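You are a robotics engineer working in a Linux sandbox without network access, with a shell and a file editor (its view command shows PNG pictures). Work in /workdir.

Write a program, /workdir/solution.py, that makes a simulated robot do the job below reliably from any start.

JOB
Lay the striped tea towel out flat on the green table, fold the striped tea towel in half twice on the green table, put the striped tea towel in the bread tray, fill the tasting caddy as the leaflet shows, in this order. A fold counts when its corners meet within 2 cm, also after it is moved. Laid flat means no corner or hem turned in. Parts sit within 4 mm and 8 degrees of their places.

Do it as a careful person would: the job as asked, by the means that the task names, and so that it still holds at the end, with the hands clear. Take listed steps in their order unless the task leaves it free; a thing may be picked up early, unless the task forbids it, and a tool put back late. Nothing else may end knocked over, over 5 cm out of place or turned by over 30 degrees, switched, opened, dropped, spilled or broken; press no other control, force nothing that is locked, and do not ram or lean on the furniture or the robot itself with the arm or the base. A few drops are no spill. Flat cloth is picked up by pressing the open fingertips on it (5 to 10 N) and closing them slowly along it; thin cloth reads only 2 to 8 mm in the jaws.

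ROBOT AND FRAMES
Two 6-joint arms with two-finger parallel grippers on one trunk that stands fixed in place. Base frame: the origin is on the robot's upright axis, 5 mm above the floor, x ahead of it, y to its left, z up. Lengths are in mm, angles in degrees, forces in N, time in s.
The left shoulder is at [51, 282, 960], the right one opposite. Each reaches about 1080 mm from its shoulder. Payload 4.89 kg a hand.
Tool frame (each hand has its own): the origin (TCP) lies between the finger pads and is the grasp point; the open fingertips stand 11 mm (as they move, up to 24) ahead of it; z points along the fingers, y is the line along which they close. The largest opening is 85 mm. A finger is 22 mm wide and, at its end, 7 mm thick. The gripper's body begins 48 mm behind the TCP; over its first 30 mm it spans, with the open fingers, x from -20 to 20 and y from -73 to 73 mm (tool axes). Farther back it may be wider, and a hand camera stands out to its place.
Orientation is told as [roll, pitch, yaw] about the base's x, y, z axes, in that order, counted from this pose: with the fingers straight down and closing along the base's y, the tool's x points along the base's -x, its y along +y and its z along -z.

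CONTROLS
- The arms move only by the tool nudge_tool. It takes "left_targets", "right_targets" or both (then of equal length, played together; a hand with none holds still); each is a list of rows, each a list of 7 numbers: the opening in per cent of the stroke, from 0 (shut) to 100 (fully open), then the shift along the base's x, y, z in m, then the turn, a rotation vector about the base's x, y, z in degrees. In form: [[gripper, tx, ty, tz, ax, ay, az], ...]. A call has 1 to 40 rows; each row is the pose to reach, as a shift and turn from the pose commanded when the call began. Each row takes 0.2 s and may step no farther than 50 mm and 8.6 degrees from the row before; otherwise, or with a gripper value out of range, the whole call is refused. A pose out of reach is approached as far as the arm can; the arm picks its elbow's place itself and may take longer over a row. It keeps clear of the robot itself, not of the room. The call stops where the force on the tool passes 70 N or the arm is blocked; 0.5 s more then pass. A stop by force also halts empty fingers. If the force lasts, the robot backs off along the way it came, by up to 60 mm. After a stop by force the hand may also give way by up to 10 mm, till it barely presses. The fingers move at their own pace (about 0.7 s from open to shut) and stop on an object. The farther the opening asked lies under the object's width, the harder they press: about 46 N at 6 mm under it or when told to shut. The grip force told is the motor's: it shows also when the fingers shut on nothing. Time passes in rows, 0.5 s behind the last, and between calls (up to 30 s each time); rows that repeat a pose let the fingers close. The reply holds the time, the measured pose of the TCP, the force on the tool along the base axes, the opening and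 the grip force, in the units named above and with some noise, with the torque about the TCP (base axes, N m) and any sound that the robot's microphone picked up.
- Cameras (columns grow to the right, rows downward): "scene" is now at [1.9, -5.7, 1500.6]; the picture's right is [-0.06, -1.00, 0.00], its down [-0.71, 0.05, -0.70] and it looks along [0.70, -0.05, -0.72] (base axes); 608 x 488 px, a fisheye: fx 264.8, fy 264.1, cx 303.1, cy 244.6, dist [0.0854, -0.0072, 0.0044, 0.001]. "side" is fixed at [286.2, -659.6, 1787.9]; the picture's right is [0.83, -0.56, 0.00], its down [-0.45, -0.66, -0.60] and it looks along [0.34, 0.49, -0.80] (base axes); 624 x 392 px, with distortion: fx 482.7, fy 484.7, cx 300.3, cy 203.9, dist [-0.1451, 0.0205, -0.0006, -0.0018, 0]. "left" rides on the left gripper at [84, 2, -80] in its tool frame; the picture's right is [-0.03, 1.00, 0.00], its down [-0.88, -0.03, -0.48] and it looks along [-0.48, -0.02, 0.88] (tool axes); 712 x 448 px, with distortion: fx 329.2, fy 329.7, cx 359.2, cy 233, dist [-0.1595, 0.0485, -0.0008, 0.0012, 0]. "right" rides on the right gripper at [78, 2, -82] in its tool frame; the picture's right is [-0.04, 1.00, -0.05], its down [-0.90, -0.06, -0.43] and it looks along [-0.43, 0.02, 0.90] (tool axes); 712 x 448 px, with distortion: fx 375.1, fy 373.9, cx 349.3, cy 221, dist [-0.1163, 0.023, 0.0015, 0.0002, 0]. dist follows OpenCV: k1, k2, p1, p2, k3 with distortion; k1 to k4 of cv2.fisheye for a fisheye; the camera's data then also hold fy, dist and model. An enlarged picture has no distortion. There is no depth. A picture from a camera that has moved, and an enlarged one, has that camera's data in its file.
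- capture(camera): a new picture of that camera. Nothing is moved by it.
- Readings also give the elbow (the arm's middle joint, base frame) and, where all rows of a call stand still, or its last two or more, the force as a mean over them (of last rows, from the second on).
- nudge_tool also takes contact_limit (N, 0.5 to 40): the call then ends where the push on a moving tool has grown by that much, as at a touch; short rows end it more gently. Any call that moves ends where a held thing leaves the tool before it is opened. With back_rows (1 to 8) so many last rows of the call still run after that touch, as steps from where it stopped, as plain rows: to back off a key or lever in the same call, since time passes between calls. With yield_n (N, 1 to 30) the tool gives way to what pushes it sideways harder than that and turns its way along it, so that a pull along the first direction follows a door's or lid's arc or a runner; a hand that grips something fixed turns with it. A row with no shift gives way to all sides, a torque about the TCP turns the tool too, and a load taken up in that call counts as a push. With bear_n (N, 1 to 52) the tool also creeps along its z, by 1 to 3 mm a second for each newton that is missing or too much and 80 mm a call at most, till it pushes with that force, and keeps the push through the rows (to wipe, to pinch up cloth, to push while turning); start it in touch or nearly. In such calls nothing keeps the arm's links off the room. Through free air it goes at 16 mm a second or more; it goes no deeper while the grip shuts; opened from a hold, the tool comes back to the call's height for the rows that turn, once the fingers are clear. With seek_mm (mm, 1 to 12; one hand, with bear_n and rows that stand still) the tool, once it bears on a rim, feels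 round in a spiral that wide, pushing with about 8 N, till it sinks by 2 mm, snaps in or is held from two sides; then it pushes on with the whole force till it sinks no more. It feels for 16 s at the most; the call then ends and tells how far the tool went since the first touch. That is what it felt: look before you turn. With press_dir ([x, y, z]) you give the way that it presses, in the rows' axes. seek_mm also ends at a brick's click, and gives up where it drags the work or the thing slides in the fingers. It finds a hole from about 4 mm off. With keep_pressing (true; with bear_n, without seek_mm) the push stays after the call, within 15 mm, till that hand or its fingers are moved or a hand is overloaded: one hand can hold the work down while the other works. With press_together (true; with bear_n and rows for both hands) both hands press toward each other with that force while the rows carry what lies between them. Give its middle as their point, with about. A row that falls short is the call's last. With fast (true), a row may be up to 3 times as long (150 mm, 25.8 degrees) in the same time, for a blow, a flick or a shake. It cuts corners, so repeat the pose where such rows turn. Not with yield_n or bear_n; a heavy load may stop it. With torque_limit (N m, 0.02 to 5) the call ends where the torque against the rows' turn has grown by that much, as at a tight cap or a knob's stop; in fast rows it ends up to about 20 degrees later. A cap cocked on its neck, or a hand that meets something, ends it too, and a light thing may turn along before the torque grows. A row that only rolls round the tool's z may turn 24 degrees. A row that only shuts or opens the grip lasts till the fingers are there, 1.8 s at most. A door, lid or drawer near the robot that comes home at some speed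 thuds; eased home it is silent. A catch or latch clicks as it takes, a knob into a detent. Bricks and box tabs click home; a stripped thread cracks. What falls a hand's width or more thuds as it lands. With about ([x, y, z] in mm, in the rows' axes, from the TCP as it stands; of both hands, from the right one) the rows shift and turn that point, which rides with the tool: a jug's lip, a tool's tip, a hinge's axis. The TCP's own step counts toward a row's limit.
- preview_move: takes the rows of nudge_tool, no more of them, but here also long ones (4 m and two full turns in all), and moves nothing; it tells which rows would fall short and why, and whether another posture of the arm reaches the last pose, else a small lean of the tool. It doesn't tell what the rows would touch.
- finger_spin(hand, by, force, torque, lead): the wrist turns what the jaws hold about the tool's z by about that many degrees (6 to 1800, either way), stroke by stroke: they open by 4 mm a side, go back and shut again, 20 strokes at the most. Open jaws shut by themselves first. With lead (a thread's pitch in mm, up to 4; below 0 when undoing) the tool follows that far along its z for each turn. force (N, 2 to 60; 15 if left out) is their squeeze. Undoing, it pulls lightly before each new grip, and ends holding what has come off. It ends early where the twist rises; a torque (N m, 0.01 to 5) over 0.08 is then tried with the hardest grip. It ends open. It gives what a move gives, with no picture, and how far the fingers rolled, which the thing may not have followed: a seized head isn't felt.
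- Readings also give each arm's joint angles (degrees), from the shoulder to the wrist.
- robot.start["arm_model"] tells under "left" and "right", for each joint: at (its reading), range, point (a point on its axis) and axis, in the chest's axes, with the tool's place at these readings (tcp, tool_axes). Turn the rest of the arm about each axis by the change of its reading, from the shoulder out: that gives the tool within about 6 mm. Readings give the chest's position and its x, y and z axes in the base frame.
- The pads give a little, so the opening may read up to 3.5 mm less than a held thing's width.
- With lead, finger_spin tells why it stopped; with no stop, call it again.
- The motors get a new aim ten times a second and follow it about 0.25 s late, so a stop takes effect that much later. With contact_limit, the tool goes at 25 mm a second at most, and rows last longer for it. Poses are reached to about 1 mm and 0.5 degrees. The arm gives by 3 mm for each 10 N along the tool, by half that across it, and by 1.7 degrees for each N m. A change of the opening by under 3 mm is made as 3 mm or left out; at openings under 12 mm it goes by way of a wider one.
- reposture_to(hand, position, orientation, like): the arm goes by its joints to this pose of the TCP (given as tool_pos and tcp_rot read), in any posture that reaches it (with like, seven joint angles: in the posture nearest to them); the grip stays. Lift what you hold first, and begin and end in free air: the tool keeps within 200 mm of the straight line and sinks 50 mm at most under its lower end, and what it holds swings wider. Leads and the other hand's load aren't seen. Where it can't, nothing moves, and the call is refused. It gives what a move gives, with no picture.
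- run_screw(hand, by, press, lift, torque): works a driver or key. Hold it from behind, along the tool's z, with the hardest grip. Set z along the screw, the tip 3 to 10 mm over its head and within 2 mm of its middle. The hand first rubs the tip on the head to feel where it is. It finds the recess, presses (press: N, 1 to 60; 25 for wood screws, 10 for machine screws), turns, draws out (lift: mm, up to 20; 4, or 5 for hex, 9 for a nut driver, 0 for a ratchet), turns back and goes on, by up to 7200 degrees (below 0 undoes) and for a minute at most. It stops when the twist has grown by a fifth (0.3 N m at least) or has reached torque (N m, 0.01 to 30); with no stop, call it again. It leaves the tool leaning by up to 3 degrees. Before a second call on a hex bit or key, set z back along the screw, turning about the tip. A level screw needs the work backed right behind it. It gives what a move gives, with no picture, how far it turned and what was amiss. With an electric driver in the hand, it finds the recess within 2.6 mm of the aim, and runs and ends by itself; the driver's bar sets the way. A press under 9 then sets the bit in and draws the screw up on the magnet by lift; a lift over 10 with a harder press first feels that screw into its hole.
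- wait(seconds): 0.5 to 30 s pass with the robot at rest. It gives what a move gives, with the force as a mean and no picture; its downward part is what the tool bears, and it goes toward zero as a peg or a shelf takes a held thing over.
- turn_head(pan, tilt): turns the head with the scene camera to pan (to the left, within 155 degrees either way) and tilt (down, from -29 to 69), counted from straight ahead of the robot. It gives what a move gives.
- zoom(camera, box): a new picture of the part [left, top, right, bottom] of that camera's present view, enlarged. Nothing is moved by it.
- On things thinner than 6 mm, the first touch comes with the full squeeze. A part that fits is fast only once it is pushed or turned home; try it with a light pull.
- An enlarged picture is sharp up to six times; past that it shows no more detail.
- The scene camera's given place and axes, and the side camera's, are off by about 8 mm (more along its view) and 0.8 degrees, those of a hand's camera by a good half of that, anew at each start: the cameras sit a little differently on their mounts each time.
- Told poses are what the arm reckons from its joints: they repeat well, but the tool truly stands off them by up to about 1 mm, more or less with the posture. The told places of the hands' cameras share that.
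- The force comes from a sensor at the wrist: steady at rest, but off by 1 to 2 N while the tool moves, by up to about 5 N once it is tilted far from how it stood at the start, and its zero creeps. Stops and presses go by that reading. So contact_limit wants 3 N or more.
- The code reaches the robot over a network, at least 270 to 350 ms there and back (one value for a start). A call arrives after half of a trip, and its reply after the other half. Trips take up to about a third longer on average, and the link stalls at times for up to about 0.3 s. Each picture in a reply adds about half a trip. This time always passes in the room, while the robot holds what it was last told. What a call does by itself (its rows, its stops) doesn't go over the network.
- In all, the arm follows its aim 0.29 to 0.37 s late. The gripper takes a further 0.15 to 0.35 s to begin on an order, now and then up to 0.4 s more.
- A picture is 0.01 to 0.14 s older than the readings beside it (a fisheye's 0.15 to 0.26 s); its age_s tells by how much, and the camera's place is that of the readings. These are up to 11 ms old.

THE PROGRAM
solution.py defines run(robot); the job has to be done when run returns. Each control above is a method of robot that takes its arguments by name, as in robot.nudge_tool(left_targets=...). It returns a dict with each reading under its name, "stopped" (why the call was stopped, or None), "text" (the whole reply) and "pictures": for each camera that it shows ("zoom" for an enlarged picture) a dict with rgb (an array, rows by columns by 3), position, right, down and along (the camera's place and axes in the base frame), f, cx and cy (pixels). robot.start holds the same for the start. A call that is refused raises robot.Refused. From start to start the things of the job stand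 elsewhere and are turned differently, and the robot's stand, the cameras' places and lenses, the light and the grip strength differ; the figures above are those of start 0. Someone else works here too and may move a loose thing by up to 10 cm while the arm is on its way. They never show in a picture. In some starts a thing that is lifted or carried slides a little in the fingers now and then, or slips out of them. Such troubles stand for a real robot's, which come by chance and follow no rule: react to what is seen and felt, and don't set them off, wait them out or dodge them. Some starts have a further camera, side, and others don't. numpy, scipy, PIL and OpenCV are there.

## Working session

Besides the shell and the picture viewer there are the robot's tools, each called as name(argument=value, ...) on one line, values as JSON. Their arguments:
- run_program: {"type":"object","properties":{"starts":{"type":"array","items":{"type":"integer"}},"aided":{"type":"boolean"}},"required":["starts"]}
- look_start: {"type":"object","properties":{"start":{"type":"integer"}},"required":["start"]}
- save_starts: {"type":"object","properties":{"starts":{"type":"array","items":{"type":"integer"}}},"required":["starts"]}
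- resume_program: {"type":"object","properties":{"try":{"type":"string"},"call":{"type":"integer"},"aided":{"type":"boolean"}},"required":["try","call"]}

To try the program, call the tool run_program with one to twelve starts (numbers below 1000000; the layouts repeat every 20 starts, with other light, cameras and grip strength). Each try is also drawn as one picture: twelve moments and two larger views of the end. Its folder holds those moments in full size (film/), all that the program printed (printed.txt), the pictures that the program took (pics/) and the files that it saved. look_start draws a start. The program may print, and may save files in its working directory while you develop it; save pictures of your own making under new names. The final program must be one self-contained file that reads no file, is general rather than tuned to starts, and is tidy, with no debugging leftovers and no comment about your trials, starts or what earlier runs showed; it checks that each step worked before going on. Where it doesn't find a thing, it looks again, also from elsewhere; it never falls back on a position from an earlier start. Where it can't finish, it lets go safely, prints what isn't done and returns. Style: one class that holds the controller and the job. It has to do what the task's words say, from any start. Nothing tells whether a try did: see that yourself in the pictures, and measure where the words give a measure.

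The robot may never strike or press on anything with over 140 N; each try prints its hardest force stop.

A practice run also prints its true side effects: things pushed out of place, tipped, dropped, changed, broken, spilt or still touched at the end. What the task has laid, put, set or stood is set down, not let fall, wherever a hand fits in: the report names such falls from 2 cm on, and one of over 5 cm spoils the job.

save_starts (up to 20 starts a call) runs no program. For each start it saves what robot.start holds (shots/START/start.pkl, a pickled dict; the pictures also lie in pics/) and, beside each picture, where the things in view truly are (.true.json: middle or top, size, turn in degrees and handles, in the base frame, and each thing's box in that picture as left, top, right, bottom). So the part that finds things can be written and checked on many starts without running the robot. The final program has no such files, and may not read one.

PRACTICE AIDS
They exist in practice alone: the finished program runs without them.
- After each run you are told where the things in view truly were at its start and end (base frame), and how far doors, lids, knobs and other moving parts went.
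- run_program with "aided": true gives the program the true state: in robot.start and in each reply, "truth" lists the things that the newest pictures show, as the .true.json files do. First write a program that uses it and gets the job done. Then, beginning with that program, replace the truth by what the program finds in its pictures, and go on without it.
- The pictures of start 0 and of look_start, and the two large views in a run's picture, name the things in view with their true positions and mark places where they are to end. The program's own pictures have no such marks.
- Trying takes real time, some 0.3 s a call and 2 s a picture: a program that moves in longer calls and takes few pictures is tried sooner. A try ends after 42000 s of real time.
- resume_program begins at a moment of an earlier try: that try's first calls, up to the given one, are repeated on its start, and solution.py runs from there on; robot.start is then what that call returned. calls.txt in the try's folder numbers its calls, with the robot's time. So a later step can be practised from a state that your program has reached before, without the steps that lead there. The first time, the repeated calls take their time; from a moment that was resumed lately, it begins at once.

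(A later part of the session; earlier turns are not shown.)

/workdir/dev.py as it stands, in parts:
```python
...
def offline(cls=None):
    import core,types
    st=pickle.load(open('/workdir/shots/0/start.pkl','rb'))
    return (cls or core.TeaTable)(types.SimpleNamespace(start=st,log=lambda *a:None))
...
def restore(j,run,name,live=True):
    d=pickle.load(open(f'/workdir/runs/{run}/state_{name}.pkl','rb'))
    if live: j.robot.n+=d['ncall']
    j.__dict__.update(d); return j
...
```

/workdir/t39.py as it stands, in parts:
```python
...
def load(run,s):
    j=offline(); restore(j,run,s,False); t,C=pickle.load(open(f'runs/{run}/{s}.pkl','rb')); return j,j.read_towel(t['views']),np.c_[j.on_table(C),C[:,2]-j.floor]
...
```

```bash
cd /workdir && cat src/m_motion.py src/n_survey.py
```

```text
class TeaTable:
    """The controller of both arms and the job."""

    def __init__(self, robot):
        self.robot = robot
        self.state = dict(robot.start)
        self.aim = {hand: self.pose(hand) for hand in HANDS}
        self.opening = {hand: min(self.gap(hand), 85.0) for hand in HANDS}
        self.arm = {hand: self.measure_arm(hand) for hand in HANDS}
        self.mount = {camera: np.zeros(6) for camera in (*HANDS, "scene")}
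        self.cells = grid((400, -800), (1350, 850), CELL)
        self.top = np.ones(self.cells.shape[:2], bool)
        self.floor = 750.0
        self.scale = 1.0
        self.parts = []
        self.edge = self.ahead = self.breadth = self.leaflet = None
        self.tray = self.caddy = self.bed = self.bed_depth = None
        self.tray_leeway = 38.0
        self.done = self.misses = 0
        self.facing = dict.fromkeys(HANDS, 0.0)

    # ------------------------------------------------------------ arms

    def pose(self, hand):
        axes = Rotation.from_euler("xyz", self.state[hand + "_tcp_rot"], degrees=True).as_matrix()
        return np.array(self.state[hand + "_tool_pos"], float), axes @ FINGERS_DOWN

    def gap(self, hand):
        return float(self.state[hand + "_finger_gap"])

    def force(self, hand):
        return np.array(self.state[hand + "_wrist_force"], float)

    def measure_arm(self, hand):
        """The arm's link lengths and the place of its camera."""
        model = self.robot.start["arm_model"][hand]
        point, axis = np.array(model["point"]), np.array(model["axis"])
        upper, lower = (np.linalg.norm(np.cross(point[a] - point[b], axis[1])) for a, b in ((1, 3), (3, 4)))
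        position, axes = self.pose(hand)
        camera = self.robot.start["pictures"][hand]
        return {"base": point[0] + self.state["chest position"], "upper": upper, "lower": lower,
                "offset": (point[5] - point[0]) @ axis[1],
                "wrist": abs((point[6] - point[5]) @ axis[5]),
                "tool": abs((point[5] - model["tcp"]) @ axis[6]),
                "camera": (np.array(camera["position"]) - 14 * np.array(camera["along"]) - position) @ axes}

    def play(self, rows, **options):
        """Send rows of (position, axes, opening) for one or both hands; tell whether they ran to the end."""
        count = len(next(iter(rows.values())))
        for first in range(0, max(count - 1, 1), 39):
            batch = {hand: rows[hand][first:first + 40] for hand in rows}
            targets = {hand + "_targets": [[float(np.clip(opening / 0.85, 0, 100)),
                                            *((position - self.aim[hand][0]) / 1000).tolist(),
                                            *turn_between(self.aim[hand][1], axes).tolist()]
                                           for position, axes, opening in batch[hand]] for hand in batch}
            self.state.update(self.robot.nudge_tool(**targets, **options))
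            short = False
            for hand in batch:
                position, axes, self.opening[hand] = batch[hand][-1]
                reached, reached_axes = self.pose(hand)
                off = max(dist(position, reached) / 2.5, np.linalg.norm(turn_between(axes, reached_axes)) / 1.5)
                short |= off > 2 and "bear_n" not in options
                share = 1.0 if off > 1 or self.state["stopped"] else 0.3
                self.aim[hand] = (position + share * (reached - position),
                                  turn(share * turn_between(axes, reached_axes)) @ axes)
            if short or self.state["stopped"]:
                return False
        return True

    def move(self, paths, speed=220.0, settle=0, **options):
        """Lead hands together through equally many (position, axes, opening) waypoints; None keeps a value."""
        rows = {hand: [] for hand in paths}
        last = {hand: (*self.aim[hand], self.opening[hand]) for hand in paths}
        for waypoints in zip(*paths.values()):
            goal = {hand: tuple(old if new is None else new for old, new in zip(last[hand], waypoint))
                    for hand, waypoint in zip(paths, waypoints)}
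            spin = {hand: turn_between(last[hand][1], goal[hand][1]) for hand in paths}
            count = int(max(max(dist(goal[hand][0], last[hand][0]) / (0.2 * speed),
                                np.linalg.norm(spin[hand]) / 7.5) for hand in paths)) + 1
            for hand in paths:
                shift = goal[hand][0] - last[hand][0]
                rows[hand] += [(last[hand][0] + shift * k / count, turn(spin[hand] * k / count) @ last[hand][1],
                                goal[hand][2]) for k in range(1, count + 1)]
            last = goal
        return self.play({hand: rows[hand] + rows[hand][-1:] * settle for hand in rows}, **options)

    def wrist_joints(self, hand, position, axes):
        """The three wrist joints' places at a tool pose, from the tool inward."""
        arm = self.arm[hand]
        last = position - arm["tool"] * axes[:, 2]
        out = (last - arm["base"])[:2]
        swing = np.degrees(np.arcsin(np.clip(arm["offset"] / np.linalg.norm(out), -1, 1)))
        normal = at(across(heading(bearing(out) - swing)), 0.0)
        middle = last - arm["wrist"] * unit(np.cross(axes[:, 2], normal))
        return last, middle, middle - arm["offset"] * normal

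    def slack(self, hand, position, axes):
        """How much farther the arm could stretch at a tool pose."""
        arm = self.arm[hand]
        return arm["upper"] + arm["lower"] - dist(self.wrist_joints(hand, position, axes)[2], arm["base"])

    def outward(self, hand, place):
        """The bearing of a place from the arm's base."""
        return bearing(place[:2] - self.arm[hand]["base"][:2])

    def balls(self, hand, position, axes, opening):
        """Hand, wrist and the end of the forearm at a tool pose, as balls (x, y, z, radius)."""
        arm = self.arm[hand]
        tool = np.vstack([finger_balls(opening), [*arm["camera"], 27],
                          [(0, 0, -z, r) for z, r in ((75, 36), (115, 55), (160, 42), (200, 42), (248, 48))]])
        last, middle, first = self.wrist_joints(hand, position, axes)
        span = min(dist(first, arm["base"]), arm["upper"] + arm["lower"])
        inward = unit(arm["base"] - first)
        cosine = (span ** 2 + arm["lower"] ** 2 - arm["upper"] ** 2) / (2 * span * arm["lower"])
        forearm = cosine * inward + np.sqrt(max(1 - cosine ** 2, 0)) * unit(UP - inward[2] * inward)
        wrist = [(last + middle) / 2, middle, (middle + first) / 2, *(first + k * forearm for k in (0, 70, 140, 210))]
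        return np.vstack([np.c_[position + tool[:, :3] @ axes.T, tool[:, 3]], np.c_[wrist, np.full(len(wrist), 50.0)]])

    def fingertips(self, place, height, axes, opening):
        """The waypoint that has the fingertips' lowest edge at this height over a place on the table."""
        overhang = 11 * abs(axes[2, 0]) + (opening / 2 + 7) * abs(axes[2, 1])
        return at(place, self.floor + height + overhang) - tip_reach(opening) * axes[:, 2], axes, opening

    def travel(self, goals, height=130.0, **options):
        """Bring hands to waypoints by way of a height over the table, turning each wrist within its range."""
        paths = {}
        spins = {hand: self.wrist_yaw(hand, *goal[:2]) - self.wrist_yaw(hand, *self.aim[hand])
                 for hand, goal in goals.items()}
        shares = np.linspace(0, 1, 3 + int(max(map(abs, spins.values())) / 23))
        for hand, (position, axes, opening) in goals.items():
            start, start_axes = self.aim[hand]
            lifted, over = (at(p, max(p[2], self.floor + height)) for p in (start, position))
            tilt = turn_between(start_axes, turn(-spins[hand] * UP) @ axes)
            paths[hand] = []
            for share in shares:
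                between = turn(share * spins[hand] * UP) @ turn(share * tilt) @ start_axes
                point = lifted + share * (over - lifted)
                while self.slack(hand, point, between) < 6:
                    point = point + 4 * unit(self.arm[hand]["base"] - point) * [1, 1, 0.2]
                paths[hand].append((point, between, opening if share else None))
            paths[hand].append((position, None, None))
        return self.move(paths, **options) and self.arrived(goals)

    def arrived(self, goals):
        return all(dist(self.pose(hand)[0], goal[0]) < 4 for hand, goal in goals.items())

    def rest(self, hand):
        """A waypoint out of the way of the other arm and of the head's view."""
        return self.arm[hand]["base"] + [420, SIDE[hand] * 110, 110], attitude(), 85.0

    def retire(self, hand):
        if dist(self.aim[hand][0], self.rest(hand)[0]) > 20:
            self.travel({hand: self.rest(hand)})

    def look(self, camera, around=None):
        """A new view with the table's shade; with base-frame points given, one that is enlarged on them."""
        view = self.tinted(self.unmasked(camera, self.robot.capture(camera=camera)["pictures"][camera]))
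        if around is None:
            return view
        pixels = np.clip(project(view, around), 0, view["rgb"].shape[1::-1])
        box = np.r_[np.floor(pixels.min(axis=0)), np.ceil(pixels.max(axis=0))].astype(int)
        if min(box[2:] - box[:2]) < 20:
            return view
        return self.tinted(self.unmasked(camera, self.robot.zoom(camera=camera, box=box.tolist())["pictures"]["zoom"]))

    def unmasked(self, camera, picture, stance=None):
        """The view of a picture, without the parts that the camera's own fingers and the other arm hide."""
        view = make_view(picture, self.mount[camera])
        if camera in HANDS:
            stance = stance or self.stance()
            position, axes, opening = stance[camera]
            view["hidden"] = np.zeros(view["rgb"].shape[:2], np.uint8)
            half, tip = opening / 2, tip_reach(opening)
            finger = [(14, half - 3, tip + 3), (14, half + 12, tip + 3), (15, half - 3, tip - 40), (16, half + 24, tip - 40)]
            links = finger[2:] + [(22, 5, -50), (22, 76, -50), (20, half + 35, tip - 48)]
            bodies = [np.array([(a * x, side * y, z) for x, y, z in shape for a in (1, -1)]) @ axes.T + position
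                      for shape, side in itertools.product((finger, links), (1, -1))]
            sphere = np.vstack([np.roll(at(ring(16), 0.0), k, axis=1) for k in range(3)])
            bodies += [ball[:3] + 1.15 * ball[3] * sphere for ball in self.balls(OTHER[camera], *stance[OTHER[camera]])]
            for pixels in (project(view, body) for body in bodies):
                if (pixels[:, 0] > -1e3).sum() > 2:
                    cv2.fillConvexPoly(view["hidden"], cv2.convexHull(pixels[pixels[:, 0] > -1e3].astype(np.int32)), 1)
        return view

    def wrist_yaw(self, hand, position, axes):
        """The tool's yaw, counted without a jump over the range of the arm's last joint."""
        straight = self.straight(hand, position, axes)
        return straight + wrap(bearing([axes[1, 1] - axes[0, 0], -axes[1, 0] - axes[0, 1]]) - straight)

    def straight(self, hand, position, axes):
        """The yaw at which the arm's last joint is in the middle of its range."""
        return self.outward(hand, self.wrist_joints(hand, position, axes)[2])

    def stance(self):
        """Both hands' poses and openings."""
        return {hand: (*self.pose(hand), self.gap(hand)) for hand in HANDS}

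    # ------------------------------------------------------------ the table

    def tinted(self, view):
        """Add the table's shade, as this picture renders it, to a view."""
        image, seen = sample(view, at(self.cells[::3, ::3], self.floor))
        seen &= self.top[::3, ::3] & (image.max(axis=-1) > 45)
        return {**view, "table": table_shade(image[seen] if seen.sum() > 20 else view["rgb"])}

    def find_table(self, view):
        """The green top as a mask over the map's cells, and its near edge, from a view of all of it."""
        image, seen = sample(view, at(self.cells, self.floor))
        image = cv2.GaussianBlur(image, (0, 0), 1.5)
        shade = shades(image)
        seen = shrink(seen, 4) & (shade[..., 2] < np.median(shade[seen][:, 2]) + 0.05)
        tint = shade - table_shade(image[seen])
        pieces = blobs(shrink(seen & (np.hypot(tint[..., 1], tint[..., 2]) < 0.065) & (tint[..., 0] > -0.35), 3), 9000)
        if not pieces:
            return False
        box = cv2.boxPoints(cv2.minAreaRect(np.vstack([outline(grow(piece, 3)) for piece in pieces])))
        self.top = cv2.fillConvexPoly(np.zeros(seen.shape, np.uint8), box.astype(np.int32), 1) > 0
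        corners = self.cells[0, 0] + CELL * box
        right, left = sorted(sorted(corners, key=lambda p: p[0])[:2], key=lambda p: p[1])
        self.edge, self.ahead, self.breadth = (left + right) / 2, bearing(left - right) - 90, dist(left, right)
        return self.breadth > 500

    def spot(self, depth, left):
        """The point that lies so far behind the table's near edge and to the left of its middle."""
        return placed([depth, left], self.edge, self.ahead)

    def on_table(self, points):
        """The inverse of spot."""
        return placed(np.asarray(points)[..., :2] - self.edge, 0.0, -self.ahead)

    def cell_of(self, points):
        """Index of the map's cells at some points."""
        index = np.rint((np.asarray(points)[..., :2] - self.cells[0, 0]) / CELL).astype(int)
        index = np.clip(index, 0, np.array(self.top.shape[::-1]) - 1)
        return index[..., 1], index[..., 0]

    def vantage(self, hand, target, yaw, height, back=0.0, off=12.0):
        """A waypoint whose camera, at a height, sees a target so many degrees off the vertical."""
        while True:
            axes = attitude(yaw, -back, yaw)
            camera = at(target - height * np.tan(np.radians(off)) * heading(yaw), self.floor + height)
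            position = camera - axes @ self.arm[hand]["camera"] + 12 * UP
            if self.slack(hand, position, axes) > 8:
                return position, axes, 85.0
            if abs(wrap(yaw - self.outward(hand, target))) < 50 and back > -20:
                back, off = back - 3, off + 2
            else:
                target = target - 10 * heading(self.outward(hand, target))

    def survey(self):
        """Find the table, calibrate the hands' cameras over it and map what stands on it."""
        self.travel({hand: self.rest(hand) for hand in HANDS})
        for pan, tilt in ((0, 42), (8, 36), (-8, 48)):
            self.robot.turn_head(pan=pan, tilt=tilt)
            if self.find_table(self.look("scene", at([(520, 700), (520, -640), (1300, 0)], self.floor))):
                break
        else:
            raise Trouble("the green table was not found")
        side = self.breadth / 2
        tour = [((200, 150, 0, 400, 5), (200, 150 - side, 0, 400, 5)),
                ((270, 60, -90, 380, 5), (270, 100 - side, 90, 360, 0)),
                ((300, 180, -45, 300, -10), (130, 160 - side, 20, 300, 0)),
                ((280, side - 190, 70, 400, 5), (280, 170 - side, -80, 360, 0)),
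                ((370, 170, 0, 340, 8), (390, 160 - side, 0, 320, 8)),
                ((270, side - 180, -90, 400, 8), (270, 260 - side, 80, 360, 5))]
        shots, stances = [], []
        for stop in tour:
            self.travel({hand: self.vantage(hand, self.spot(depth, left), self.ahead + yaw, height, back)
                         for hand, (depth, left, yaw, height, back) in zip(HANDS, stop)}, settle=2)
            shots += [(hand, self.robot.capture(camera=hand)["pictures"][hand]) for hand in HANDS]
            stances += [self.stance()] * 2
        mounts, marks = calibrate(shots, self.floor)
        if len(marks) < 50:
            raise Trouble("the cameras show too little to be calibrated")
        self.mount.update(mounts)
        self.floor = np.percentile(marks[:, 2], 4) - 0.5
        self.map_table([self.tinted(self.unmasked(*shot, stance)) for shot, stance in zip(shots, stances)])

    def bare_cells(self, views, points, height=0.0):
        """Where any of the views sees the bare table, and where any of them sees at all."""
        bare, covered = np.zeros((2, *points.shape[:2]), bool)
        for view in views:
            image, seen = sample(view, at(points, self.floor + height), cv2.GaussianBlur(view["rgb"], (0, 0), 0.7))
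            bare |= seen & is_table(shades(image) - view["table"])
            covered |= seen
        return bare, covered

    def map_table(self, views):
        """Fix the table's edges, the leaflet, the tray, the caddy and the parts from calibrated views."""
        over = [view for view in views if self.on_table(view["origin"])[0] > 70]
        bare = blobs(grow(shrink(self.bare_cells(over, self.cells)[0] & grow(self.top, 25), 3), 3))[0]
        depth, left = self.on_table(self.cells[bare]).T
        strips = np.arange(left.min() + 30, left.max() - 30, 20)
        front = [self.spot(depth[abs(left - s) < 10].min(), s) for s in strips]
        dx, dy, *point = cv2.fitLine(np.float32(front), cv2.DIST_L1, 0, 0.01, 0.001)[:, 0].astype(float)
        self.edge, self.ahead = np.array(point), wrap(bearing([dx, dy]) - 90, 180)
        depth, left = self.on_table(self.cells[bare]).T
        far, (right_end, left_end) = np.percentile(depth, 99.8), np.percentile(left, [0.2, 99.8])
        self.edge, self.breadth = self.spot(0, (left_end + right_end) / 2), left_end - right_end
        depth, left = np.moveaxis(self.on_table(self.cells), -1, 0)
        self.top = (depth > 0) & (depth < far) & (abs(left) < self.breadth / 2)
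        self.map_leaflet(self.top & ~self.bare_cells(views, self.cells)[0], depth > far - 60)
        self.touch_table(bare)
        if not self.note_things(views):
            self.see_things()

    def caddies(self, views, low, high):
        """Where some views show the caddy, leaving out its pictures on the leaflet."""
        return [fit for view in views for fit in find_caddies(view, self.floor, low, high)
                if self.top[self.cell_of(fit[:2])] and not self.leaflet[self.cell_of(fit[:2])]]

    def note_things(self, views):
        """Note where the views show the caddy, the tray and the parts; tell whether all of them are known."""
        low, high = self.cells[self.top].min(axis=0) - 60, self.cells[self.top].max(axis=0) + 60
        caddies = self.caddies(views, low, high)
        trays = [t for t in (find_tray(view, self.floor, low, high) for view in views) if t is not None]
        if not caddies or not trays:
            return False
        if self.caddy is None:
            self.scale = float(np.median([caddy[3] for caddy in caddies]))
        self.caddy = min(caddies, key=lambda c: sum(dist(c[:2], other[:2]) for other in caddies))
        self.tray = min(trays, key=lambda t: sum(dist(t[0], other[0]) for other in trays))
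        self.note_parts(views, low, high)
        return len(self.parts) == len(SOCKETS)

    def see_things(self):
        """Look at both ends of the table, from as many sides as it takes to find all the things again."""
        views, side = [], self.breadth / 2
        for depth, yaw, height in ((260, 85, 400), (230, 0, 400), (370, 60, 360), (130, 30, 360), (280, -80, 360)):
            self.travel({hand: self.vantage(hand, self.spot(depth, SIDE[hand] * (side - 150)),
                                            self.ahead - SIDE[hand] * yaw, height, 8, 10) for hand in HANDS}, settle=2)
            views += [self.look(hand) for hand in HANDS]
            if len(views) > 2 and self.note_things(views):
                return
        if self.caddy is None:
            raise Trouble("the caddy or the tray was not found")

    def things_moved(self, views):
        """Whether the views show bare table where the tray, the caddy or a part is thought to stand."""
        bare = self.bare_cells(views, self.cells)[0]
        return (any(bare[shrink(ground, 3)].mean() > 0.04 for ground in (self.covers(*self.tray), self.under_caddy()))
                or any(self.is_gone(part, views) for part in self.parts))

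    def is_gone(self, part, views):
        """Whether the views show the table where a part's foot and its top should be."""
        return all(self.bare_cells(views, part["place"] + radius * self.scale * ring(24)[None], height)[0].mean() > 0.8
                   for radius, height in ((9, 0.0), (15.5, PART_HEIGHT[part["kind"]] * self.scale)))

    def map_leaflet(self, taken, rear):
        """The height of the leaflet, which leans back from its foot at the rear of the table."""
        self.leaflet = np.zeros(taken.shape)
        for piece in blobs(shrink(taken | ~self.top, 16) & self.top, 1500):
            if (piece & rear).sum() > 1000:
                depth, left = self.on_table(self.cells[grow(piece, 16) & self.top]).T
                strips = np.arange(left.min() + 40, left.max() - 40, 10)
                foot = np.float32([(s, depth[abs(left - s) < 5].min()) for s in strips])
                dx, dy, x, y = cv2.fitLine(foot, cv2.DIST_L1, 0, 0.01, 0.001)[:, 0]
                depth, left = np.moveaxis(self.on_table(self.cells), -1, 0)
                behind = depth - y - (left - x) * dy / dx
                self.leaflet = np.clip(12 + 2.2 * behind, 0, 320) * (behind > 0) * grow(piece, 24)
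                return

    def touch_table(self, bare):
        """Feel the table's height with shut fingers, at a bare place."""
        room = ndimage.distance_transform_edt(bare & self.top)
        room[np.linalg.norm(self.cells - self.arm["left"]["base"][:2], axis=-1) > 860] = 0
        place = self.cells[np.unravel_index(room.argmax(), room.shape)]
        self.travel({"left": self.fingertips(place, 12, attitude(), 0.0), "right": self.rest("right")}, settle=2)
        idle = self.force("left")[2]
        if not self.move({"left": [self.fingertips(place, -10, attitude(), 0.0)]}, speed=8, contact_limit=4):
            self.floor = self.pose("left")[0][2] - tip_reach(0) + 0.05 * (self.force("left")[2] - idle)
        self.travel({"left": self.rest("left")})

    def sightings(self, views, low, high):
        """The parts that some views show standing on the green table or in the caddy, the clearest first."""
        groups, feet = [], SOCKET_FLOOR * self.scale * self.under_caddy()
        for view in views:
            for kind, place, clarity in find_parts(view, self.floor, low, high, self.scale):
                if self.top[self.cell_of(place)] and not self.leaflet[self.cell_of(place)]:
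                    sight = view["origin"] - at(place, self.floor + PART_HEIGHT[kind] * self.scale)
                    place = place + feet[self.cell_of(place)] * sight[:2] / sight[2]
                    group = next((g for g in groups if g[0][0] == kind and dist(g[0][1], place) < 8), None)
                    if group is None:
                        groups.append([(kind, place, clarity)])
                    else:
                        group.append((kind, place, clarity))
        parts = []
        for group in sorted(groups, key=lambda g: -sum(clarity ** 6 for _, _, clarity in g)):
            place = np.median([place for _, place, _ in group], axis=0)
            if max(clarity for _, _, clarity in group) > 0.8 and all(dist(place, p["place"]) > 33 for p in parts):
                parts.append({"kind": group[0][0], "place": place, "foot": feet[self.cell_of(place)]})
        return parts

    def note_parts(self, views, low, high):
        """Bring the list of parts up to date with what the views show."""
        seen = self.sightings(views, low, high)
        for old in self.parts:
            if not self.is_gone(old, views) and all(dist(old["place"], part["place"]) > 30 for part in seen):
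                seen.append(old)
        self.parts = [part for kind in PART_HEIGHT
                      for part in [p for p in seen if p["kind"] == kind][:3 if kind == "pot" else 1]]

    def covers(self, middle, angle, length, width):
        """The map's cells under a rectangle."""
        return np.all(abs(placed(self.cells - middle, 0.0, -angle)) < [length / 2, width / 2], axis=-1)

    def relief(self, parts, tray=True):
        """Heights of what stands on the table; the neighbouring tables count as full."""
        depth, left = np.moveaxis(self.on_table(self.cells), -1, 0)
        beside = abs(left) - self.breadth / 2
        heights = np.maximum(self.leaflet, (beside > 15) * np.where(depth > 190, 170.0, 33.0 * (depth > 0)))
        if tray:
            heights[self.covers(*self.tray)] = TRAY_HEIGHT + 4
            heights[shrink(self.covers(*self.tray), 13 / CELL)] = TRAY_FLOOR
        heights[self.under_caddy()] = 25
        for part in parts:
            heights[np.linalg.norm(self.cells - part["place"], axis=-1) < 18.5 * self.scale] = 54 + part["foot"]
        return heights

    def room_map(self, heights):
        """For each of the LEVELS, the distance from each cell to anything that reaches above that level."""
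        return np.array([CELL * cv2.distanceTransform((heights <= level).astype(np.uint8), cv2.DIST_L2, 5)
                         .clip(0, 400) for level in LEVELS])

    def clearance(self, room, balls):
        """The least sideways distance from some balls to what stands around them."""
        bottom = balls[:, 2] - 0.75 * balls[:, 3] - self.floor
        level = np.clip(np.searchsorted(LEVELS, bottom) - 1, 0, len(LEVELS) - 1)
        return float((room[(level, *self.cell_of(balls))] - balls[:, 3]).min())

    def under_caddy(self):
        return self.covers(self.caddy[:2], self.caddy[2], 177 * self.scale, 130 * self.scale)
```

```bash
cd /workdir && cat src/p_parts.py && sed -n '/def see_caddy/,$p' src/s_fold.py && sed -n '/def make_room/,/def lay_flat/p' src/r_towel.py | head -120 && cat drop.py t41.py
```

```text
    # ------------------------------------------------------------ jars and pots

    def part_grip(self, part, foot, axes, opening, lift=0.0, place=None):
        """The waypoint at which the pads lie on the upper half of a part."""
        place = part["place"] if place is None else place
        pads = at(place, self.floor + foot + lift + PART_HEIGHT[part["kind"]] * self.scale - 10)
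        return pads - 10 * axes[:, 2], axes, opening

    def plan_carry(self, part, goal, foot, extra=0.0):
        """The hand and its axes for taking a part and for setting it down upright, with room at both ends."""
        room = self.room_map(np.maximum(self.relief([p for p in self.parts if p is not part]), extra))
        width, plans = 36 * self.scale, []
        for hand, lean in itertools.product(("right", "left"), (0, 10, -10, 18, -18, 25, -25, -32, -38)):
            ends = []
            for place, level, opening, wish in ((part["place"], part["foot"], width + 14, 12),
                                                (goal, foot, width + 8, 7)):
                choices = [(-1e3, None)]
                for spin in range(-150, 151, 10) if lean >= 0 else (*range(110, 171, 10), *range(-170, -109, 10)):
                    yaw = self.outward(hand, place) + SIDE[hand] * 9 + spin
                    grip = self.part_grip(part, level, attitude(yaw, lean, yaw), opening, place=place)
                    if min(self.slack(hand, grip[0] + lift * UP, grip[1]) for lift in (0, 90)) > 6:
                        free = self.clearance(room, self.balls(hand, *grip))
                        choices.append((min(free - wish, 0) - 0.02 * abs(spin), grip[1]))
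                ends.append(max(choices, key=lambda choice: choice[0]))
            plans.append((ends[0][0] + ends[1][0] - 0.15 * abs(lean), hand, ends[0][1], ends[1][1]))
            if plans[-1][0] > -3:
                break
        merit, *plan = max(plans, key=lambda p: p[0])
        if merit < -100:
            raise Trouble(f"the {part['kind']} part is out of reach")
        return plan

    def spot_part(self, hand, part):
        """Look for a part around its place and note where it stands; tell whether it was found."""
        view = self.look(hand)
        others = [p["place"] for p in self.parts if p is not part]
        found = [p for p in self.sightings([view], part["place"] - 175, part["place"] + 175)
                 if p["kind"] == part["kind"] and all(dist(p["place"], other) > 25 for other in others)]
        if found:
            part.update(found[0])
            self.centre(part, view)
        return bool(found)

    def centre(self, part, view):
        """Note a part's exact place; tell whether the view shows it there."""
        place = centre_part(view, part, self.floor, self.scale)
        if place is not None:
            part["place"] = place
        return place is not None

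    def swing(self, hand, goal, height=130.0, **options):
        """Travel with one hand while the other one rests."""
        self.retire(OTHER[hand])
        return self.travel({hand: goal}, height, **options)

    def take_part(self, part, goal, foot, extra):
        """Find a part anew, grip it and lift it; tell the hand and its axes for setting it down, or None."""
        for yaw, height in ((0, 270), (50, 340), (-50, 380)):
            hand = "right" if self.on_table(part["place"])[1] < 100 else "left"
            self.swing(hand, self.vantage(hand, part["place"], self.outward(hand, part["place"]) + yaw, height, 5),
                       settle=1)
            if self.spot_part(hand, part):
                break
        else:
            return None
        width = 36 * self.scale
        hand, axes, end_axes = self.plan_carry(part, goal, foot, extra)
        level = part["foot"]
        if not self.swing(hand, self.part_grip(part, level, axes, width + 14, 42), settle=1):
            return None
        if not self.centre(part, self.look(hand)):
            return None
        grip = self.part_grip(part, level, axes, width + 14)
        if self.move({hand: [self.part_grip(part, level, axes, width + 14, 30), grip]}, speed=50, contact_limit=6):
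            self.move({hand: [(None, None, width - 7)]}, settle=2)
            if abs(self.gap(hand) - width) < 4.5 and self.state[hand + "_gripper_force"] > 5:
                return hand, end_axes
            self.move({hand: [(None, None, width + 14)]})
        self.move({hand: [(grip[0] + 70 * UP, None, None)]})
        return None

    def holds_part(self, hand):
        return self.gap(hand) > 36 * self.scale - 5 > self.opening[hand]

    def release_part(self, hand):
        self.move({hand: [(None, None, 36 * self.scale + 8)]}, settle=1)
        self.move({hand: [(self.aim[hand][0] + 60 * UP, None, None)]}, speed=120)

    def set_down(self, hand, part, place, foot, axes, heights):
        """Carry a held part to a place, over what stands on the way, and lower it; tell whether it stands there."""
        way = np.linspace(self.aim[hand][0][:2], place, 40)
        lift = np.clip(heights[self.cell_of(way)].max() + 14, 42, 85) - foot
        over, near, seat, deep = (self.part_grip(part, foot, axes, None, up, place) for up in (lift, foot + 8, 0, -14))
        if not self.swing(hand, over, over[0][2] - self.floor, speed=140, settle=1) or not self.holds_part(hand):
            return False
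        if foot and self.bare_cells([self.look(hand)], self.cells)[0][shrink(self.under_caddy(), 3)].mean() > 0.06:
            return False
        self.move({hand: [near]}, speed=60)
        for limit in (5, 7):
            if self.pose(hand)[0][2] > seat[0][2] + 2.5:
                self.move({hand: [deep]}, speed=15, contact_limit=limit)
                self.debug("touch", self.pose(hand)[0][2] - seat[0][2])
        if foot and self.pose(hand)[0][2] > seat[0][2] + 6:
            self.move({hand: [(None, None, None)]}, settle=2, bear_n=8, seek_mm=5, press_dir=[0, 0, -1])
        return self.holds_part(hand) and abs(self.pose(hand)[0][2] - seat[0][2]) < (6 if foot else 12)

    def carry_part(self, part, goal, foot=0.0, extra=0.0):
        """Move a part to a place on the table, or into a socket whose floor is at foot; tell whether it got there."""
        taken = self.take_part(part, goal, foot, extra)
        if taken is None:
            return False
        hand, axes = taken
        home = part["place"], part["foot"], self.aim[hand][1]
        heights = cv2.dilate(np.maximum(self.relief([p for p in self.parts if p is not part]), extra), disc(48 / CELL))
        there = self.set_down(hand, part, goal, foot, axes, heights)
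        if there:
            part.update(place=np.array(goal), foot=foot)
        elif self.holds_part(hand) and not self.set_down(hand, part, *home, heights):
            self.move({hand: [(self.aim[hand][0] - 90 * UP, None, None)]}, speed=20, contact_limit=5)
        self.release_part(hand)
        return there
    def see_caddy(self):
        """Look down on the caddy, note where it and the parts stand, and tell the view."""
        for yaw, height in ((0, 310), (40, 340), (-40, 360), (70, 380)):
            middle = self.caddy[:2]
            self.swing("right", self.vantage("right", middle, self.outward("right", middle) + yaw, height, 10), settle=2)
            view = self.look("right")
            fit, clarity = fit_caddy(view, self.floor, self.caddy)
            self.debug("caddy", fit - self.caddy, clarity)
            if clarity < CADDY_CLARITY or dist(fit[:2], middle) > 3:
                fit = next(iter(self.caddies([view], middle - 230, middle + 230)), None)
            if fit is not None:
                self.caddy = fit
                self.note_parts([view], middle - 260, middle + 260)
                for part in self.parts:
                    if part["foot"]:
                        self.centre(part, view)
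                return view
        raise Trouble("the caddy was not found")

    def fill_caddy(self):
        """Stand the pots in the row away from the labels, then each jar by the label of its colour."""
        view = self.see_caddy()
        (*_, facing, _), kinds = read_labels(view, self.floor, self.caddy)
        for _ in range(18):
            sockets = placed(SOCKETS * self.caddy[3], self.caddy[:2], facing + wrap(self.caddy[2] - facing, 180))
            loose, empty = self.parts, []
            for kind, socket in zip(kinds, sockets):
                others = [part for part in loose if part["kind"] != kind or dist(part["place"], socket) > 3.5]
                if len(others) == len(loose):
                    empty.append((kind, socket))
                loose = others
            self.debug("fill", kinds, [min(dist(p["place"], s) for s in sockets) for p in self.parts])
            if not empty:
                return
            kind, socket = empty[0]
            part = min((p for p in loose if p["kind"] == kind), key=lambda p: dist(p["place"], socket), default=None)
            if part is None or not self.carry_part(part, socket, SOCKET_FLOOR * self.scale):
                self.see_things()
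            self.see_caddy()
        raise Trouble("not all the parts sit in the caddy")

    # ------------------------------------------------------------ the job

    def stow_towel(self):
        """Lay the towel flat, fold it twice and put it in the tray, beginning again where a step fails."""
        for attempt, tolerance in enumerate((12, 13, 16, 30)):
            if self.done == 2:
                self.fetch_back()
            self.done = 0
            towel = self.lay_flat(folded=attempt > 0)
            self.done = 1
            towel = self.fold_twice(towel, tolerance)
            if towel:
                self.done = 2
                if self.put_in_tray(towel):
                    self.done = 3
                    return
        raise Trouble("the towel does not come to lie as it should")

    def withdraw(self):
        """Set down what is held and take both hands clear."""
        self.put_down()
        for hand in HANDS:
            if self.holds_part(hand):
                self.move({hand: [(self.aim[hand][0] - 150 * UP, None, None)]}, speed=25, contact_limit=5)
                self.release_part(hand)
        self.travel({hand: self.rest(hand) for hand in HANDS})

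    def work(self):
        """Do the whole job, or say what is left of it."""
        try:
            self.survey()
            self.make_room()
            self.stow_towel()
            self.fill_caddy()
        except Exception as trouble:
            print(f"Stopped, since {trouble}. Not done: {'; '.join(STEPS[self.done:])}.")
        finally:
            self.withdraw()
    def make_room(self):
        """Move aside what leaves the towel too little room, and look at the things again after that."""
        for _ in range(6):
            self.plan_bed()
            if not (self.shift_tray() or self.clear_bed(self.read_towel(self.bed_views()))):
                return
            self.see_things()

    # ------------------------------------------------------------ seeing the towel

    def bed_views(self, depth=210.0):
        """Look down on the bed from both its sides."""
        middle = self.spot(depth, self.bed)
        self.travel({hand: (*self.vantage(hand, middle, self.ahead - SIDE[hand] * 90, 390, 0, 26)[:2], 14.0)
                     for hand in HANDS}, settle=2)
        return [self.look(hand) for hand in HANDS]

    def read_towel(self, views):
        """The towel as 1 mm maps of its cloth, its stripes and their parallax, and the tips of its outline."""
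        low = self.spot(240, self.bed) - 330
        points = grid(low, low + 659.5)
        bare, covered = self.bare_cells(views, points, NAP)
        free = (self.top & ~grow(self.relief(self.parts) > 0, 1))[self.cell_of(points)]
        images, seen = zip(*(sample(view, at(points, self.floor + NAP)) for view in views))
        reds = [is_red(shades(image) - view["table"]) for image, view in zip(images, views)]
        red = np.average(reds, axis=0, weights=np.array(seen) + 1e-3)
        pieces = blobs(grow(shrink(covered & ~bare & free, 3), 3), 3000)
        mask = max(pieces, key=lambda piece: red[piece].sum(), default=red < 0)
        mask = ndimage.binary_fill_holes(mask | stripe_hull(mask, red > 0.6, self.on_table(points)[..., 0]))
        red = (red * mask).astype(np.float32)
        return {"low": low, "mask": mask, "red": red, "parallax": (reds[0] ^ reds[-1]) & mask, "views": views,
                "tips": read_tips(mask, red, low) if pieces else []}

    def see_towel(self, depth=210.0):
        """Look at the towel with both hands, and make room again if things have been moved."""
        views = self.bed_views(depth)
        if self.things_moved(views):
            self.see_things()
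            self.make_room()
            views = self.bed_views(depth)
        for elsewhere in (100.0, 320.0, None):
            towel = self.read_towel(views)
            if towel["red"].sum() > 1000:
                return towel
            if elsewhere is None:
                raise Trouble("the towel was not found")
            views = self.bed_views(elsewhere)

    def corners_of(self, towel):
        """The corners of the towel's outline: near left, near right, far right, far left."""
        corners = towel["low"] + quadrangle(towel["mask"])
        return np.array(sorted(corners, key=lambda p: (bearing(p - corners.mean(axis=0)) - self.ahead - 90) % 360))

    def spread_corners(self, towel):
        """The spread towel's corners; those that droop over the table's edge are put where they would lie flat."""
        corners = self.corners_of(towel)
        lengths, widths = side_lengths(corners)
        if self.on_table(corners)[:, 0].min() < 2:
            length = max(*lengths, TOWEL_SHAPE * widths.mean())
            corners[:2] = [far + length * unit(near - far) for near, far in zip(corners, corners[[3, 2]])]
        return corners

    # ------------------------------------------------------------ laying the towel flat

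    def abreast(self, hand, depth, height, span, lean=(0.0, 0.0)):
        """The hold of one of two hands that are side by side over the bed; they lean ahead and toward each other."""
        return np.array([*self.spot(depth, self.bed + SIDE[hand] * span / 2), height, self.ahead + self.facing[hand],
                         *placed([lean[0], -SIDE[hand] * lean[1]], 0.0, self.ahead)])

    def draw(self, *stages, **options):
        """Lead the hands that hold the cloth through stages, as abreast takes them; tell whether they kept it."""
        hands = self.holders()
        if hands:
            self.lead({hand: [self.abreast(hand, *stage) for stage in stages] for hand in hands}, **options)
        return bool(hands) and self.holders() == hands

    def lift_abreast(self, keeper):
        """Lift the towel and bring the hands side by side; the one that kept its hold turns along with the cloth."""
        self.facing[keeper] = SIDE[keeper] * 100
        tracks = {hand: [raised(self.hold(hand), max(120 - self.hold(hand)[2], 0))] for hand in HANDS}
        middle, line = (tracks["left"][0] + tracks["right"][0])[:2] / 2, (tracks["left"][0] - tracks["right"][0])[:2]
        for share, hand in itertools.product(np.linspace(0.25, 1, 4), HANDS):
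            span = min(np.linalg.norm(line), WIDEST) - 25
            hold = tracks[hand][0] + share * (self.abreast(hand, 70, HIGH, span, (0, 40)) - tracks[hand][0])
            hold[:2] = (middle + share * (self.spot(70, self.bed) - middle)
                        + SIDE[hand] * span / 2 * heading(bearing(line) + share * wrap(self.ahead + 90 - bearing(line))))
            tracks[hand].append(hold)
        self.lead(tracks, speed=180, settle=2)

    def stretch(self):
        """Draw the hands apart until the cloth is taut, though not along a whole diagonal; tell their distance."""
        if len(self.holders()) < 2 or not self.draw((70, HIGH, WIDEST, (0, 40)), speed=15, contact_limit=3.5):
            return 0.0
        span = dist(*(self.hold(hand)[:2] for hand in HANDS)) - 8
        self.debug("taut", span, [self.gap(hand) for hand in HANDS])
        return span

    def pull_over_edge(self, span, depth, height):
        """Let the towel hang before the table and draw it on over the edge, which smooths it, up to a depth."""
        return (self.draw(*[(*stage, span, (0, 40)) for stage in ((70, HIGH), (-70, HIGH - 30), (-60, 150))], speed=160)
                and self.draw((30, 110, min(span, 370), (0, 35)), (depth - 30, 70, min(span, 330), (0, 30)),
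                              (depth, height, min(span, 300), (0, 25)), speed=120))

    def trail(self, hand):
        """Let the towel hang from one hand and lower it away from the robot, so that its lowest corner trails."""
        hold, self.facing[hand] = self.hold(hand), -SIDE[hand] * 90
        self.retire(OTHER[hand])
        self.lead({hand: [np.r_[self.spot(77, self.on_table(hold)[1]), raised(hold, 200)[2:]]]}, speed=150)
        return (self.draw((100, 520, 0), (20, 520, -70), speed=160, settle=4) and self.debug("hang") is None
                and self.draw((340, 170, 240, (0, 25)), speed=120))

    def lay_out(self, left, right):
        """Take the near hem by its faces, turn the towel over and draw it on over the table's edge.

        The edge scrapes open the corners that are turned under.
        """
        along, width = unit(left - right), dist(left, right)
        self.rub({hand: [corner - 65 * across(along) - SIDE[hand] * 45 * along,
                         self.spot(65 - OVERHANG + 2, self.bed + SIDE[hand] * (width / 2 - 45))]
                  for hand, corner in zip(HANDS, (left, right))})
import sys; sys.path.insert(0,"/workdir")
from dj import *
def topple(j,part,place,height,lean):
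    taken=j.take_part(part,place,0.0,0.0)
    if not taken: return
    hand,axes=taken
    axes=turn((j.outward(hand,place)-75-j.wrist_yaw(hand,at(place,800),axes))*UP)@axes
    j.swing(hand,j.part_grip(part,0,axes,None,75,place),height=120,settle=1)
    if j.holds_part(hand):
        R=turn(lean*axes[:,1])@axes
        j.move({hand:[j.part_grip(part,0,R,None,75,place),j.part_grip(part,0,R,None,height,place)]},speed=80,settle=1)
    j.release_part(hand)
def run(robot):
    r=Rec(robot); j=J(r); j.survey(); j.plan_bed(); save(j,'survey')
    rng=np.random.default_rng(startno())
    picks=[j.parts[rng.integers(3)],j.parts[3+startno()%3],j.parts[3+(startno()+1)%3]]
    used=[]
    for k,part in enumerate(picks):
        others=[p['place'] for p in j.parts if p is not part]+used
        d=ndimage.distance_transform_edt(~j.under_caddy())*CELL
        ok=((d>12)&(d<45) if k!=startno()%4 else shrink(j.under_caddy(),12))&shrink(j.top,25)&~grow(j.leaflet>0,25)
        for o in others: ok&=np.linalg.norm(j.cells-o,axis=-1)>75
        if not ok.any(): continue
        place=j.cells[ok][rng.integers(ok.sum())]; used.append(place)
        topple(j,part,place,60 if k==startno()%4 else 45,55)
        j.parts=[p for p in j.parts if p is not part]
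    save(j,'fallen')
    views=[]; look=j.look
    j.look=lambda *a:(views.append(look(*a)),views[-1])[1]
    j.see_things(); j.look=look
    out={'views':views,'fine':[]}
    j.see_caddy()
    for t in [t for t in r.truth if 'jar' in t['name'] or 'spoon pot' in t['name']]:
        m=np.array(t['centre'])[:2]
        if min(dist(m,u) for u in used)<70:
            V=[]
            for d in (-90,0,90):
                j.swing('right',j.vantage('right',m,j.outward('right',m)+d,280,0,28),settle=1); V.append(j.look('right'))
            out['fine'].append((t,V)); r.log('FALLEN',t)
    pickle.dump(out,open('fallen.pkl','wb')); save(j,'end')
from dj import *
KIND={'spoon':'pot','straw':'red','marma':'orange','blueb':'purple'}
if __name__=='__main__':
  ims=[]
  for d in sorted(glob.glob('runs/060*')):
    F=pickle.load(open(d+'/fallen.pkl','rb'))
    for t,V in F['fine']:
        if t['tilt']<4: continue
        for v in V:
            c=project(v,np.array(t['centre'])); im=cv2.getRectSubPix(cv2.GaussianBlur(v['rgb'],(0,0),.7),(90,90),tuple(c))
            tint=shades(im)-v['table']; M=part_colours(tint); w=(hue(tint)[1]<.3)&(tint[...,1]>.08)&(tint[...,0]>-.3)
            o=im//3; o[M[KIND[t['name'][:5]]]]=(255,0,0); o[w]=(120,120,255); o[w&M['pot']]=255
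            ims.append(label(cv2.resize(o,None,fx=1.7,fy=1.7),d[-2:]+' '+str(t['tilt'])))
  sheet('v/a.png',ims,9)
```

```bash
cd /workdir && nproc && sed -n '1,/def make_room/p' src/r_towel.py && cat fake.py && python3 - <<'E'
from dj import *
for d in sorted(glob.glob('runs/060*')):
    F=pickle.load(open(d+'/fallen.pkl','rb'))
    j=offline(J); restore(j,d[5:],'end',False)
    print(d,len(F['views']),round(j.floor,1),round(j.scale,3),[(p['kind'],p['place'].round().tolist()) for p in j.parts])
    for t,V in F['fine']: print('   ',t)
E
```

```text
2

    # ------------------------------------------------------------ making room

    def lane(self):
        """How far to the left the caddy ends, and the tray begins and ends."""
        left = self.on_table(self.cells)[..., 1]
        return left[self.under_caddy()].max(), left[self.covers(*self.tray)].min(), left[self.covers(*self.tray)].max()

    def plan_bed(self):
        """Choose the strip of table between tray and caddy on which the towel is to lie: its middle and depth."""
        caddy, tray, _ = self.lane()
        self.bed = max((tray + caddy) / 2, caddy + TOWEL_WIDTH / 2 + np.clip(tray - caddy - TOWEL_WIDTH - 30, 30, 90))
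        depth, left = np.moveaxis(self.on_table(self.cells), -1, 0)
        strip = (abs(left - self.bed) < TOWEL_WIDTH / 2 + 5) & (depth > 100)
        self.bed_depth = depth[strip & ((self.leaflet > 0) | ~self.top)].min()

    def shift_tray(self):
        """Where the bed is too narrow, draw the tray a little to the left by its rim; tell whether that was done."""
        caddy, tray, end = self.lane()
        shift = min(TOWEL_WIDTH + 80 - (tray - caddy), self.breadth / 2 + 5 - end, self.tray_leeway)
        if shift < 10:
            return False
        middle, angle, *sides = self.tray
        way, axes = heading(self.ahead + 90), attitude(self.ahead)
        rim = middle + way / np.max(2 * abs(placed(way, 0.0, -angle)) / sides)
        self.swing("left", self.fingertips(rim - 55 * way, 130, axes, 0.0), settle=1)
        if not self.things_moved([self.look("left")]):
            self.tray_leeway -= shift
            if self.move({"left": [self.fingertips(rim - 55 * way, height, axes, 0.0) for height in (45, 16)]}):
                self.move({"left": [self.fingertips(rim + (shift - back) * way, 16, axes, 0.0) for back in (24, 24, 34)]},
                          speed=50)
        return True

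    def clear_bed(self, towel):
        """Set aside the parts that stand where the towel is to be spread; tell whether there were any."""
        heap = np.zeros(self.top.shape)
        heap[self.cell_of(cloth_points(towel, 12))] = 45
        left = self.on_table(self.cells)[..., 1]
        usable = (shrink(self.top, 36 / CELL) & (left < self.bed)
                  & (np.linalg.norm(self.cells - self.arm["right"]["base"][:2], axis=-1) < 900))
        moved = False
        for part in sorted(self.parts, key=lambda p: abs(self.on_table(p["place"])[1] - self.bed)):
            aside = abs(left - self.bed) - TOWEL_WIDTH / 2 - (95 if part["kind"] == "pot" else 70)
            room = self.room_map(np.maximum(self.relief([p for p in self.parts if p is not part]), heap))[0]
            merit = np.where(usable & (room > 34), np.minimum(room, 48) - 0.01 * room + np.minimum(aside, 15), -1e3)
            goal = np.unravel_index(merit.argmax(), merit.shape)
            now = aside[self.cell_of(part["place"])]
            if now < 0 and merit[goal] > -500 and aside[goal] > now + 14:
                moved = True
                if not self.carry_part(part, self.cells[goal], extra=heap):
                    break
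        return moved

    def make_room(self):
"""kinematic stand-in for the robot: checks rows, reach, arm gap"""
from dj import *
class Fake:
    class Refused(Exception): pass
    truth=None; n=0
    def __init__(s,quiet=False): s.start=pickle.load(open('/workdir/shots/0/start.pkl','rb')); s.quiet=quiet; s.t=0; s.bad=[]
    def log(s,*a): pass
    def nudge_tool(s,**kw):
        j=s.j; out={'stopped':None,'text':''}; P={h:(*j.aim[h],j.opening[h]) for h in HANDS}; worst=[1e3,1e3,0,0]
        hs=[h for h in HANDS if h+'_targets' in kw]
        for k in range(len(kw[hs[0]+'_targets'])):
            for h in hs:
                r=np.array(kw[h+'_targets'][k]); new=(j.aim[h][0]+r[1:4]*1000,turn(r[4:])@j.aim[h][1],r[0]*.85)
                assert dist(new[0],P[h][0])<=50 and np.linalg.norm(turn_between(P[h][1],new[1]))<=8.6
                P[h]=new; worst[0]=min(worst[0],j.slack(h,*new[:2])); worst[2]=max(worst[2],abs(j.wrist_yaw(h,*new[:2])-j.straight(h,*new[:2]))); worst[3]=max(worst[3],np.degrees(np.arccos(min(1,-new[1][2,2]))))
            worst[1]=min(worst[1],ball_gap(*(j.balls(h,*P[h]) for h in HANDS))); s.t+=.2
            if kw.get('contact_limit') and len(hs)==2 and dist(*(P[h][0]+24*P[h][1][:,2] for h in HANDS))>s.D: out['stopped']='taut'; break
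        for h in hs:
            out[h+'_tool_pos']=P[h][0]; out[h+'_tcp_rot']=Rotation.from_matrix(P[h][1]@FINGERS_DOWN).as_euler('xyz',degrees=True); out[h+'_wrist_force']=[0,0,kw.get('bear_n',0)]; out[h+'_finger_gap']=max(P[h][2],3)
        if worst[0]<2 or worst[1]<5 or worst[2]>170: s.bad.append((s.n,np.round(worst).tolist()))
        if not s.quiet: print(s.n,k+1,np.round(worst),[P[h][0].round().tolist() for h in hs])
        s.n+=1
        return out
def fake(run,name,quiet=False,cls=TeaTable):
    f=Fake(quiet); j=cls(f); f.j=j; f.D=300; return restore(j,run,name,False)
runs/060_start81 10 734.8 0.947 [('pot', [939.0, -230.0]), ('pot', [993.0, -288.0]), ('red', [820.0, -292.0]), ('purple', [684.0, -289.0])]
    {'name': 'strawberry jam jar', 'centre': [840.0, -306.0, 769.0], 'size': [34.0, 34.0, 41.0], 'yaw': -97.0, 'tilt': 111, 'foot_top_z': [739.0, 799.0]}
runs/060_start82 10 740.8 1.072 [('pot', [965.0, -276.0]), ('pot', [942.0, -196.0]), ('red', [932.0, -338.0]), ('orange', [821.0, -160.0]), ('purple', [860.0, -243.0])]
    {'name': 'marmalade jar', 'centre': [819.0, -135.0, 760.0], 'size': [39.0, 39.0, 46.0], 'yaw': -158.0, 'tilt': 90, 'foot_top_z': [738.0, 782.0]}
    {'name': 'blueberry jam jar', 'centre': [857.0, -231.0, 780.0], 'size': [39.0, 39.0, 46.0], 'yaw': 63.0, 'tilt': 64, 'foot_top_z': [746.0, 815.0]}
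    {'name': 'spoon pot', 'centre': [859.0, -108.0, 760.0], 'size': [38.0, 38.0, 51.0], 'yaw': -159.0, 'tilt': 90, 'foot_top_z': [738.0, 782.0]}
runs/060_start83 10 731.1 1.021 [('pot', [704.0, -216.0]), ('pot', [631.0, -334.0]), ('red', [889.0, -105.0]), ('orange', [964.0, -270.0])]
runs/060_start84 10 740.3 1.087 [('pot', [827.0, -146.0]), ('pot', [664.0, -419.0]), ('orange', [743.0, -230.0]), ('purple', [924.0, -320.0])]
    {'name': 'strawberry jam jar', 'centre': [697.0, -302.0, 760.0], 'size': [39.0, 39.0, 47.0], 'yaw': 35.0, 'tilt': 90, 'foot_top_z': [733.0, 787.0]}
    {'name': 'marmalade jar', 'centre': [736.0, -209.0, 760.0], 'size': [39.0, 39.0, 47.0], 'yaw': 32.0, 'tilt': 90, 'foot_top_z': [734.0, 786.0]}
    {'name': 'spoon pot', 'centre': [767.0, -327.0, 779.0], 'size': [39.0, 39.0, 52.0], 'yaw': -172.0, 'tilt': 108, 'foot_top_z': [753.0, 806.0]}
runs/060_start85 10 742.9 0.937 [('pot', [905.0, -306.0]), ('pot', [916.0, -388.0]), ('red', [930.0, -147.0]), ('orange', [819.0, -280.0]), ('purple', [714.0, -330.0])]
    {'name': 'marmalade jar', 'centre': [819.0, -277.0, 776.0], 'size': [34.0, 34.0, 40.0], 'yaw': -156.0, 'tilt': 109, 'foot_top_z': [751.0, 800.0]}
    {'name': 'blueberry jam jar', 'centre': [700.0, -316.0, 760.0], 'size': [34.0, 34.0, 40.0], 'yaw': 27.0, 'tilt': 90, 'foot_top_z': [740.0, 779.0]}
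runs/060_start86 10 736.2 0.95 [('pot', [692.0, -153.0]), ('pot', [911.0, -146.0]), ('orange', [916.0, -308.0])]
    {'name': 'blueberry jam jar', 'centre': [717.0, -326.0, 754.0], 'size': [34.0, 34.0, 41.0], 'yaw': -160.0, 'tilt': 90, 'foot_top_z': [732.0, 776.0]}
runs/060_start88 10 734.2 1.071 [('pot', [977.0, -155.0]), ('pot', [837.0, -4.0]), ('red', [763.0, -53.0]), ('orange', [912.0, -34.0])]
    {'name': 'marmalade jar', 'centre': [913.0, -34.0, 757.0], 'size': [39.0, 39.0, 46.0], 'yaw': -154.0, 'tilt': 0, 'foot_top_z': [734.0, 780.0]}
    {'name': 'spoon pot', 'centre': [861.0, -206.0, 773.0], 'size': [38.0, 38.0, 51.0], 'yaw': 95.0, 'tilt': 67, 'foot_top_z': [738.0, 808.0]}
runs/060_start90 10 738.2 0.959 [('pot', [624.0, -210.0]), ('pot', [924.0, -352.0]), ('purple', [937.0, -107.0])]
    {'name': 'strawberry jam jar', 'centre': [881.0, -279.0, 755.0], 'size': [35.0, 35.0, 41.0], 'yaw': 23.0, 'tilt': 90, 'foot_top_z': [732.0, 779.0]}
    {'name': 'marmalade jar', 'centre': [773.0, -300.0, 772.0], 'size': [35.0, 35.0, 41.0], 'yaw': -68.0, 'tilt': 109, 'foot_top_z': [747.0, 797.0]}
    {'name': 'spoon pot', 'centre': [650.0, -244.0, 755.0], 'size': [34.0, 34.0, 46.0], 'yaw': 20.0, 'tilt': 90, 'foot_top_z': [732.0, 779.0]}
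```

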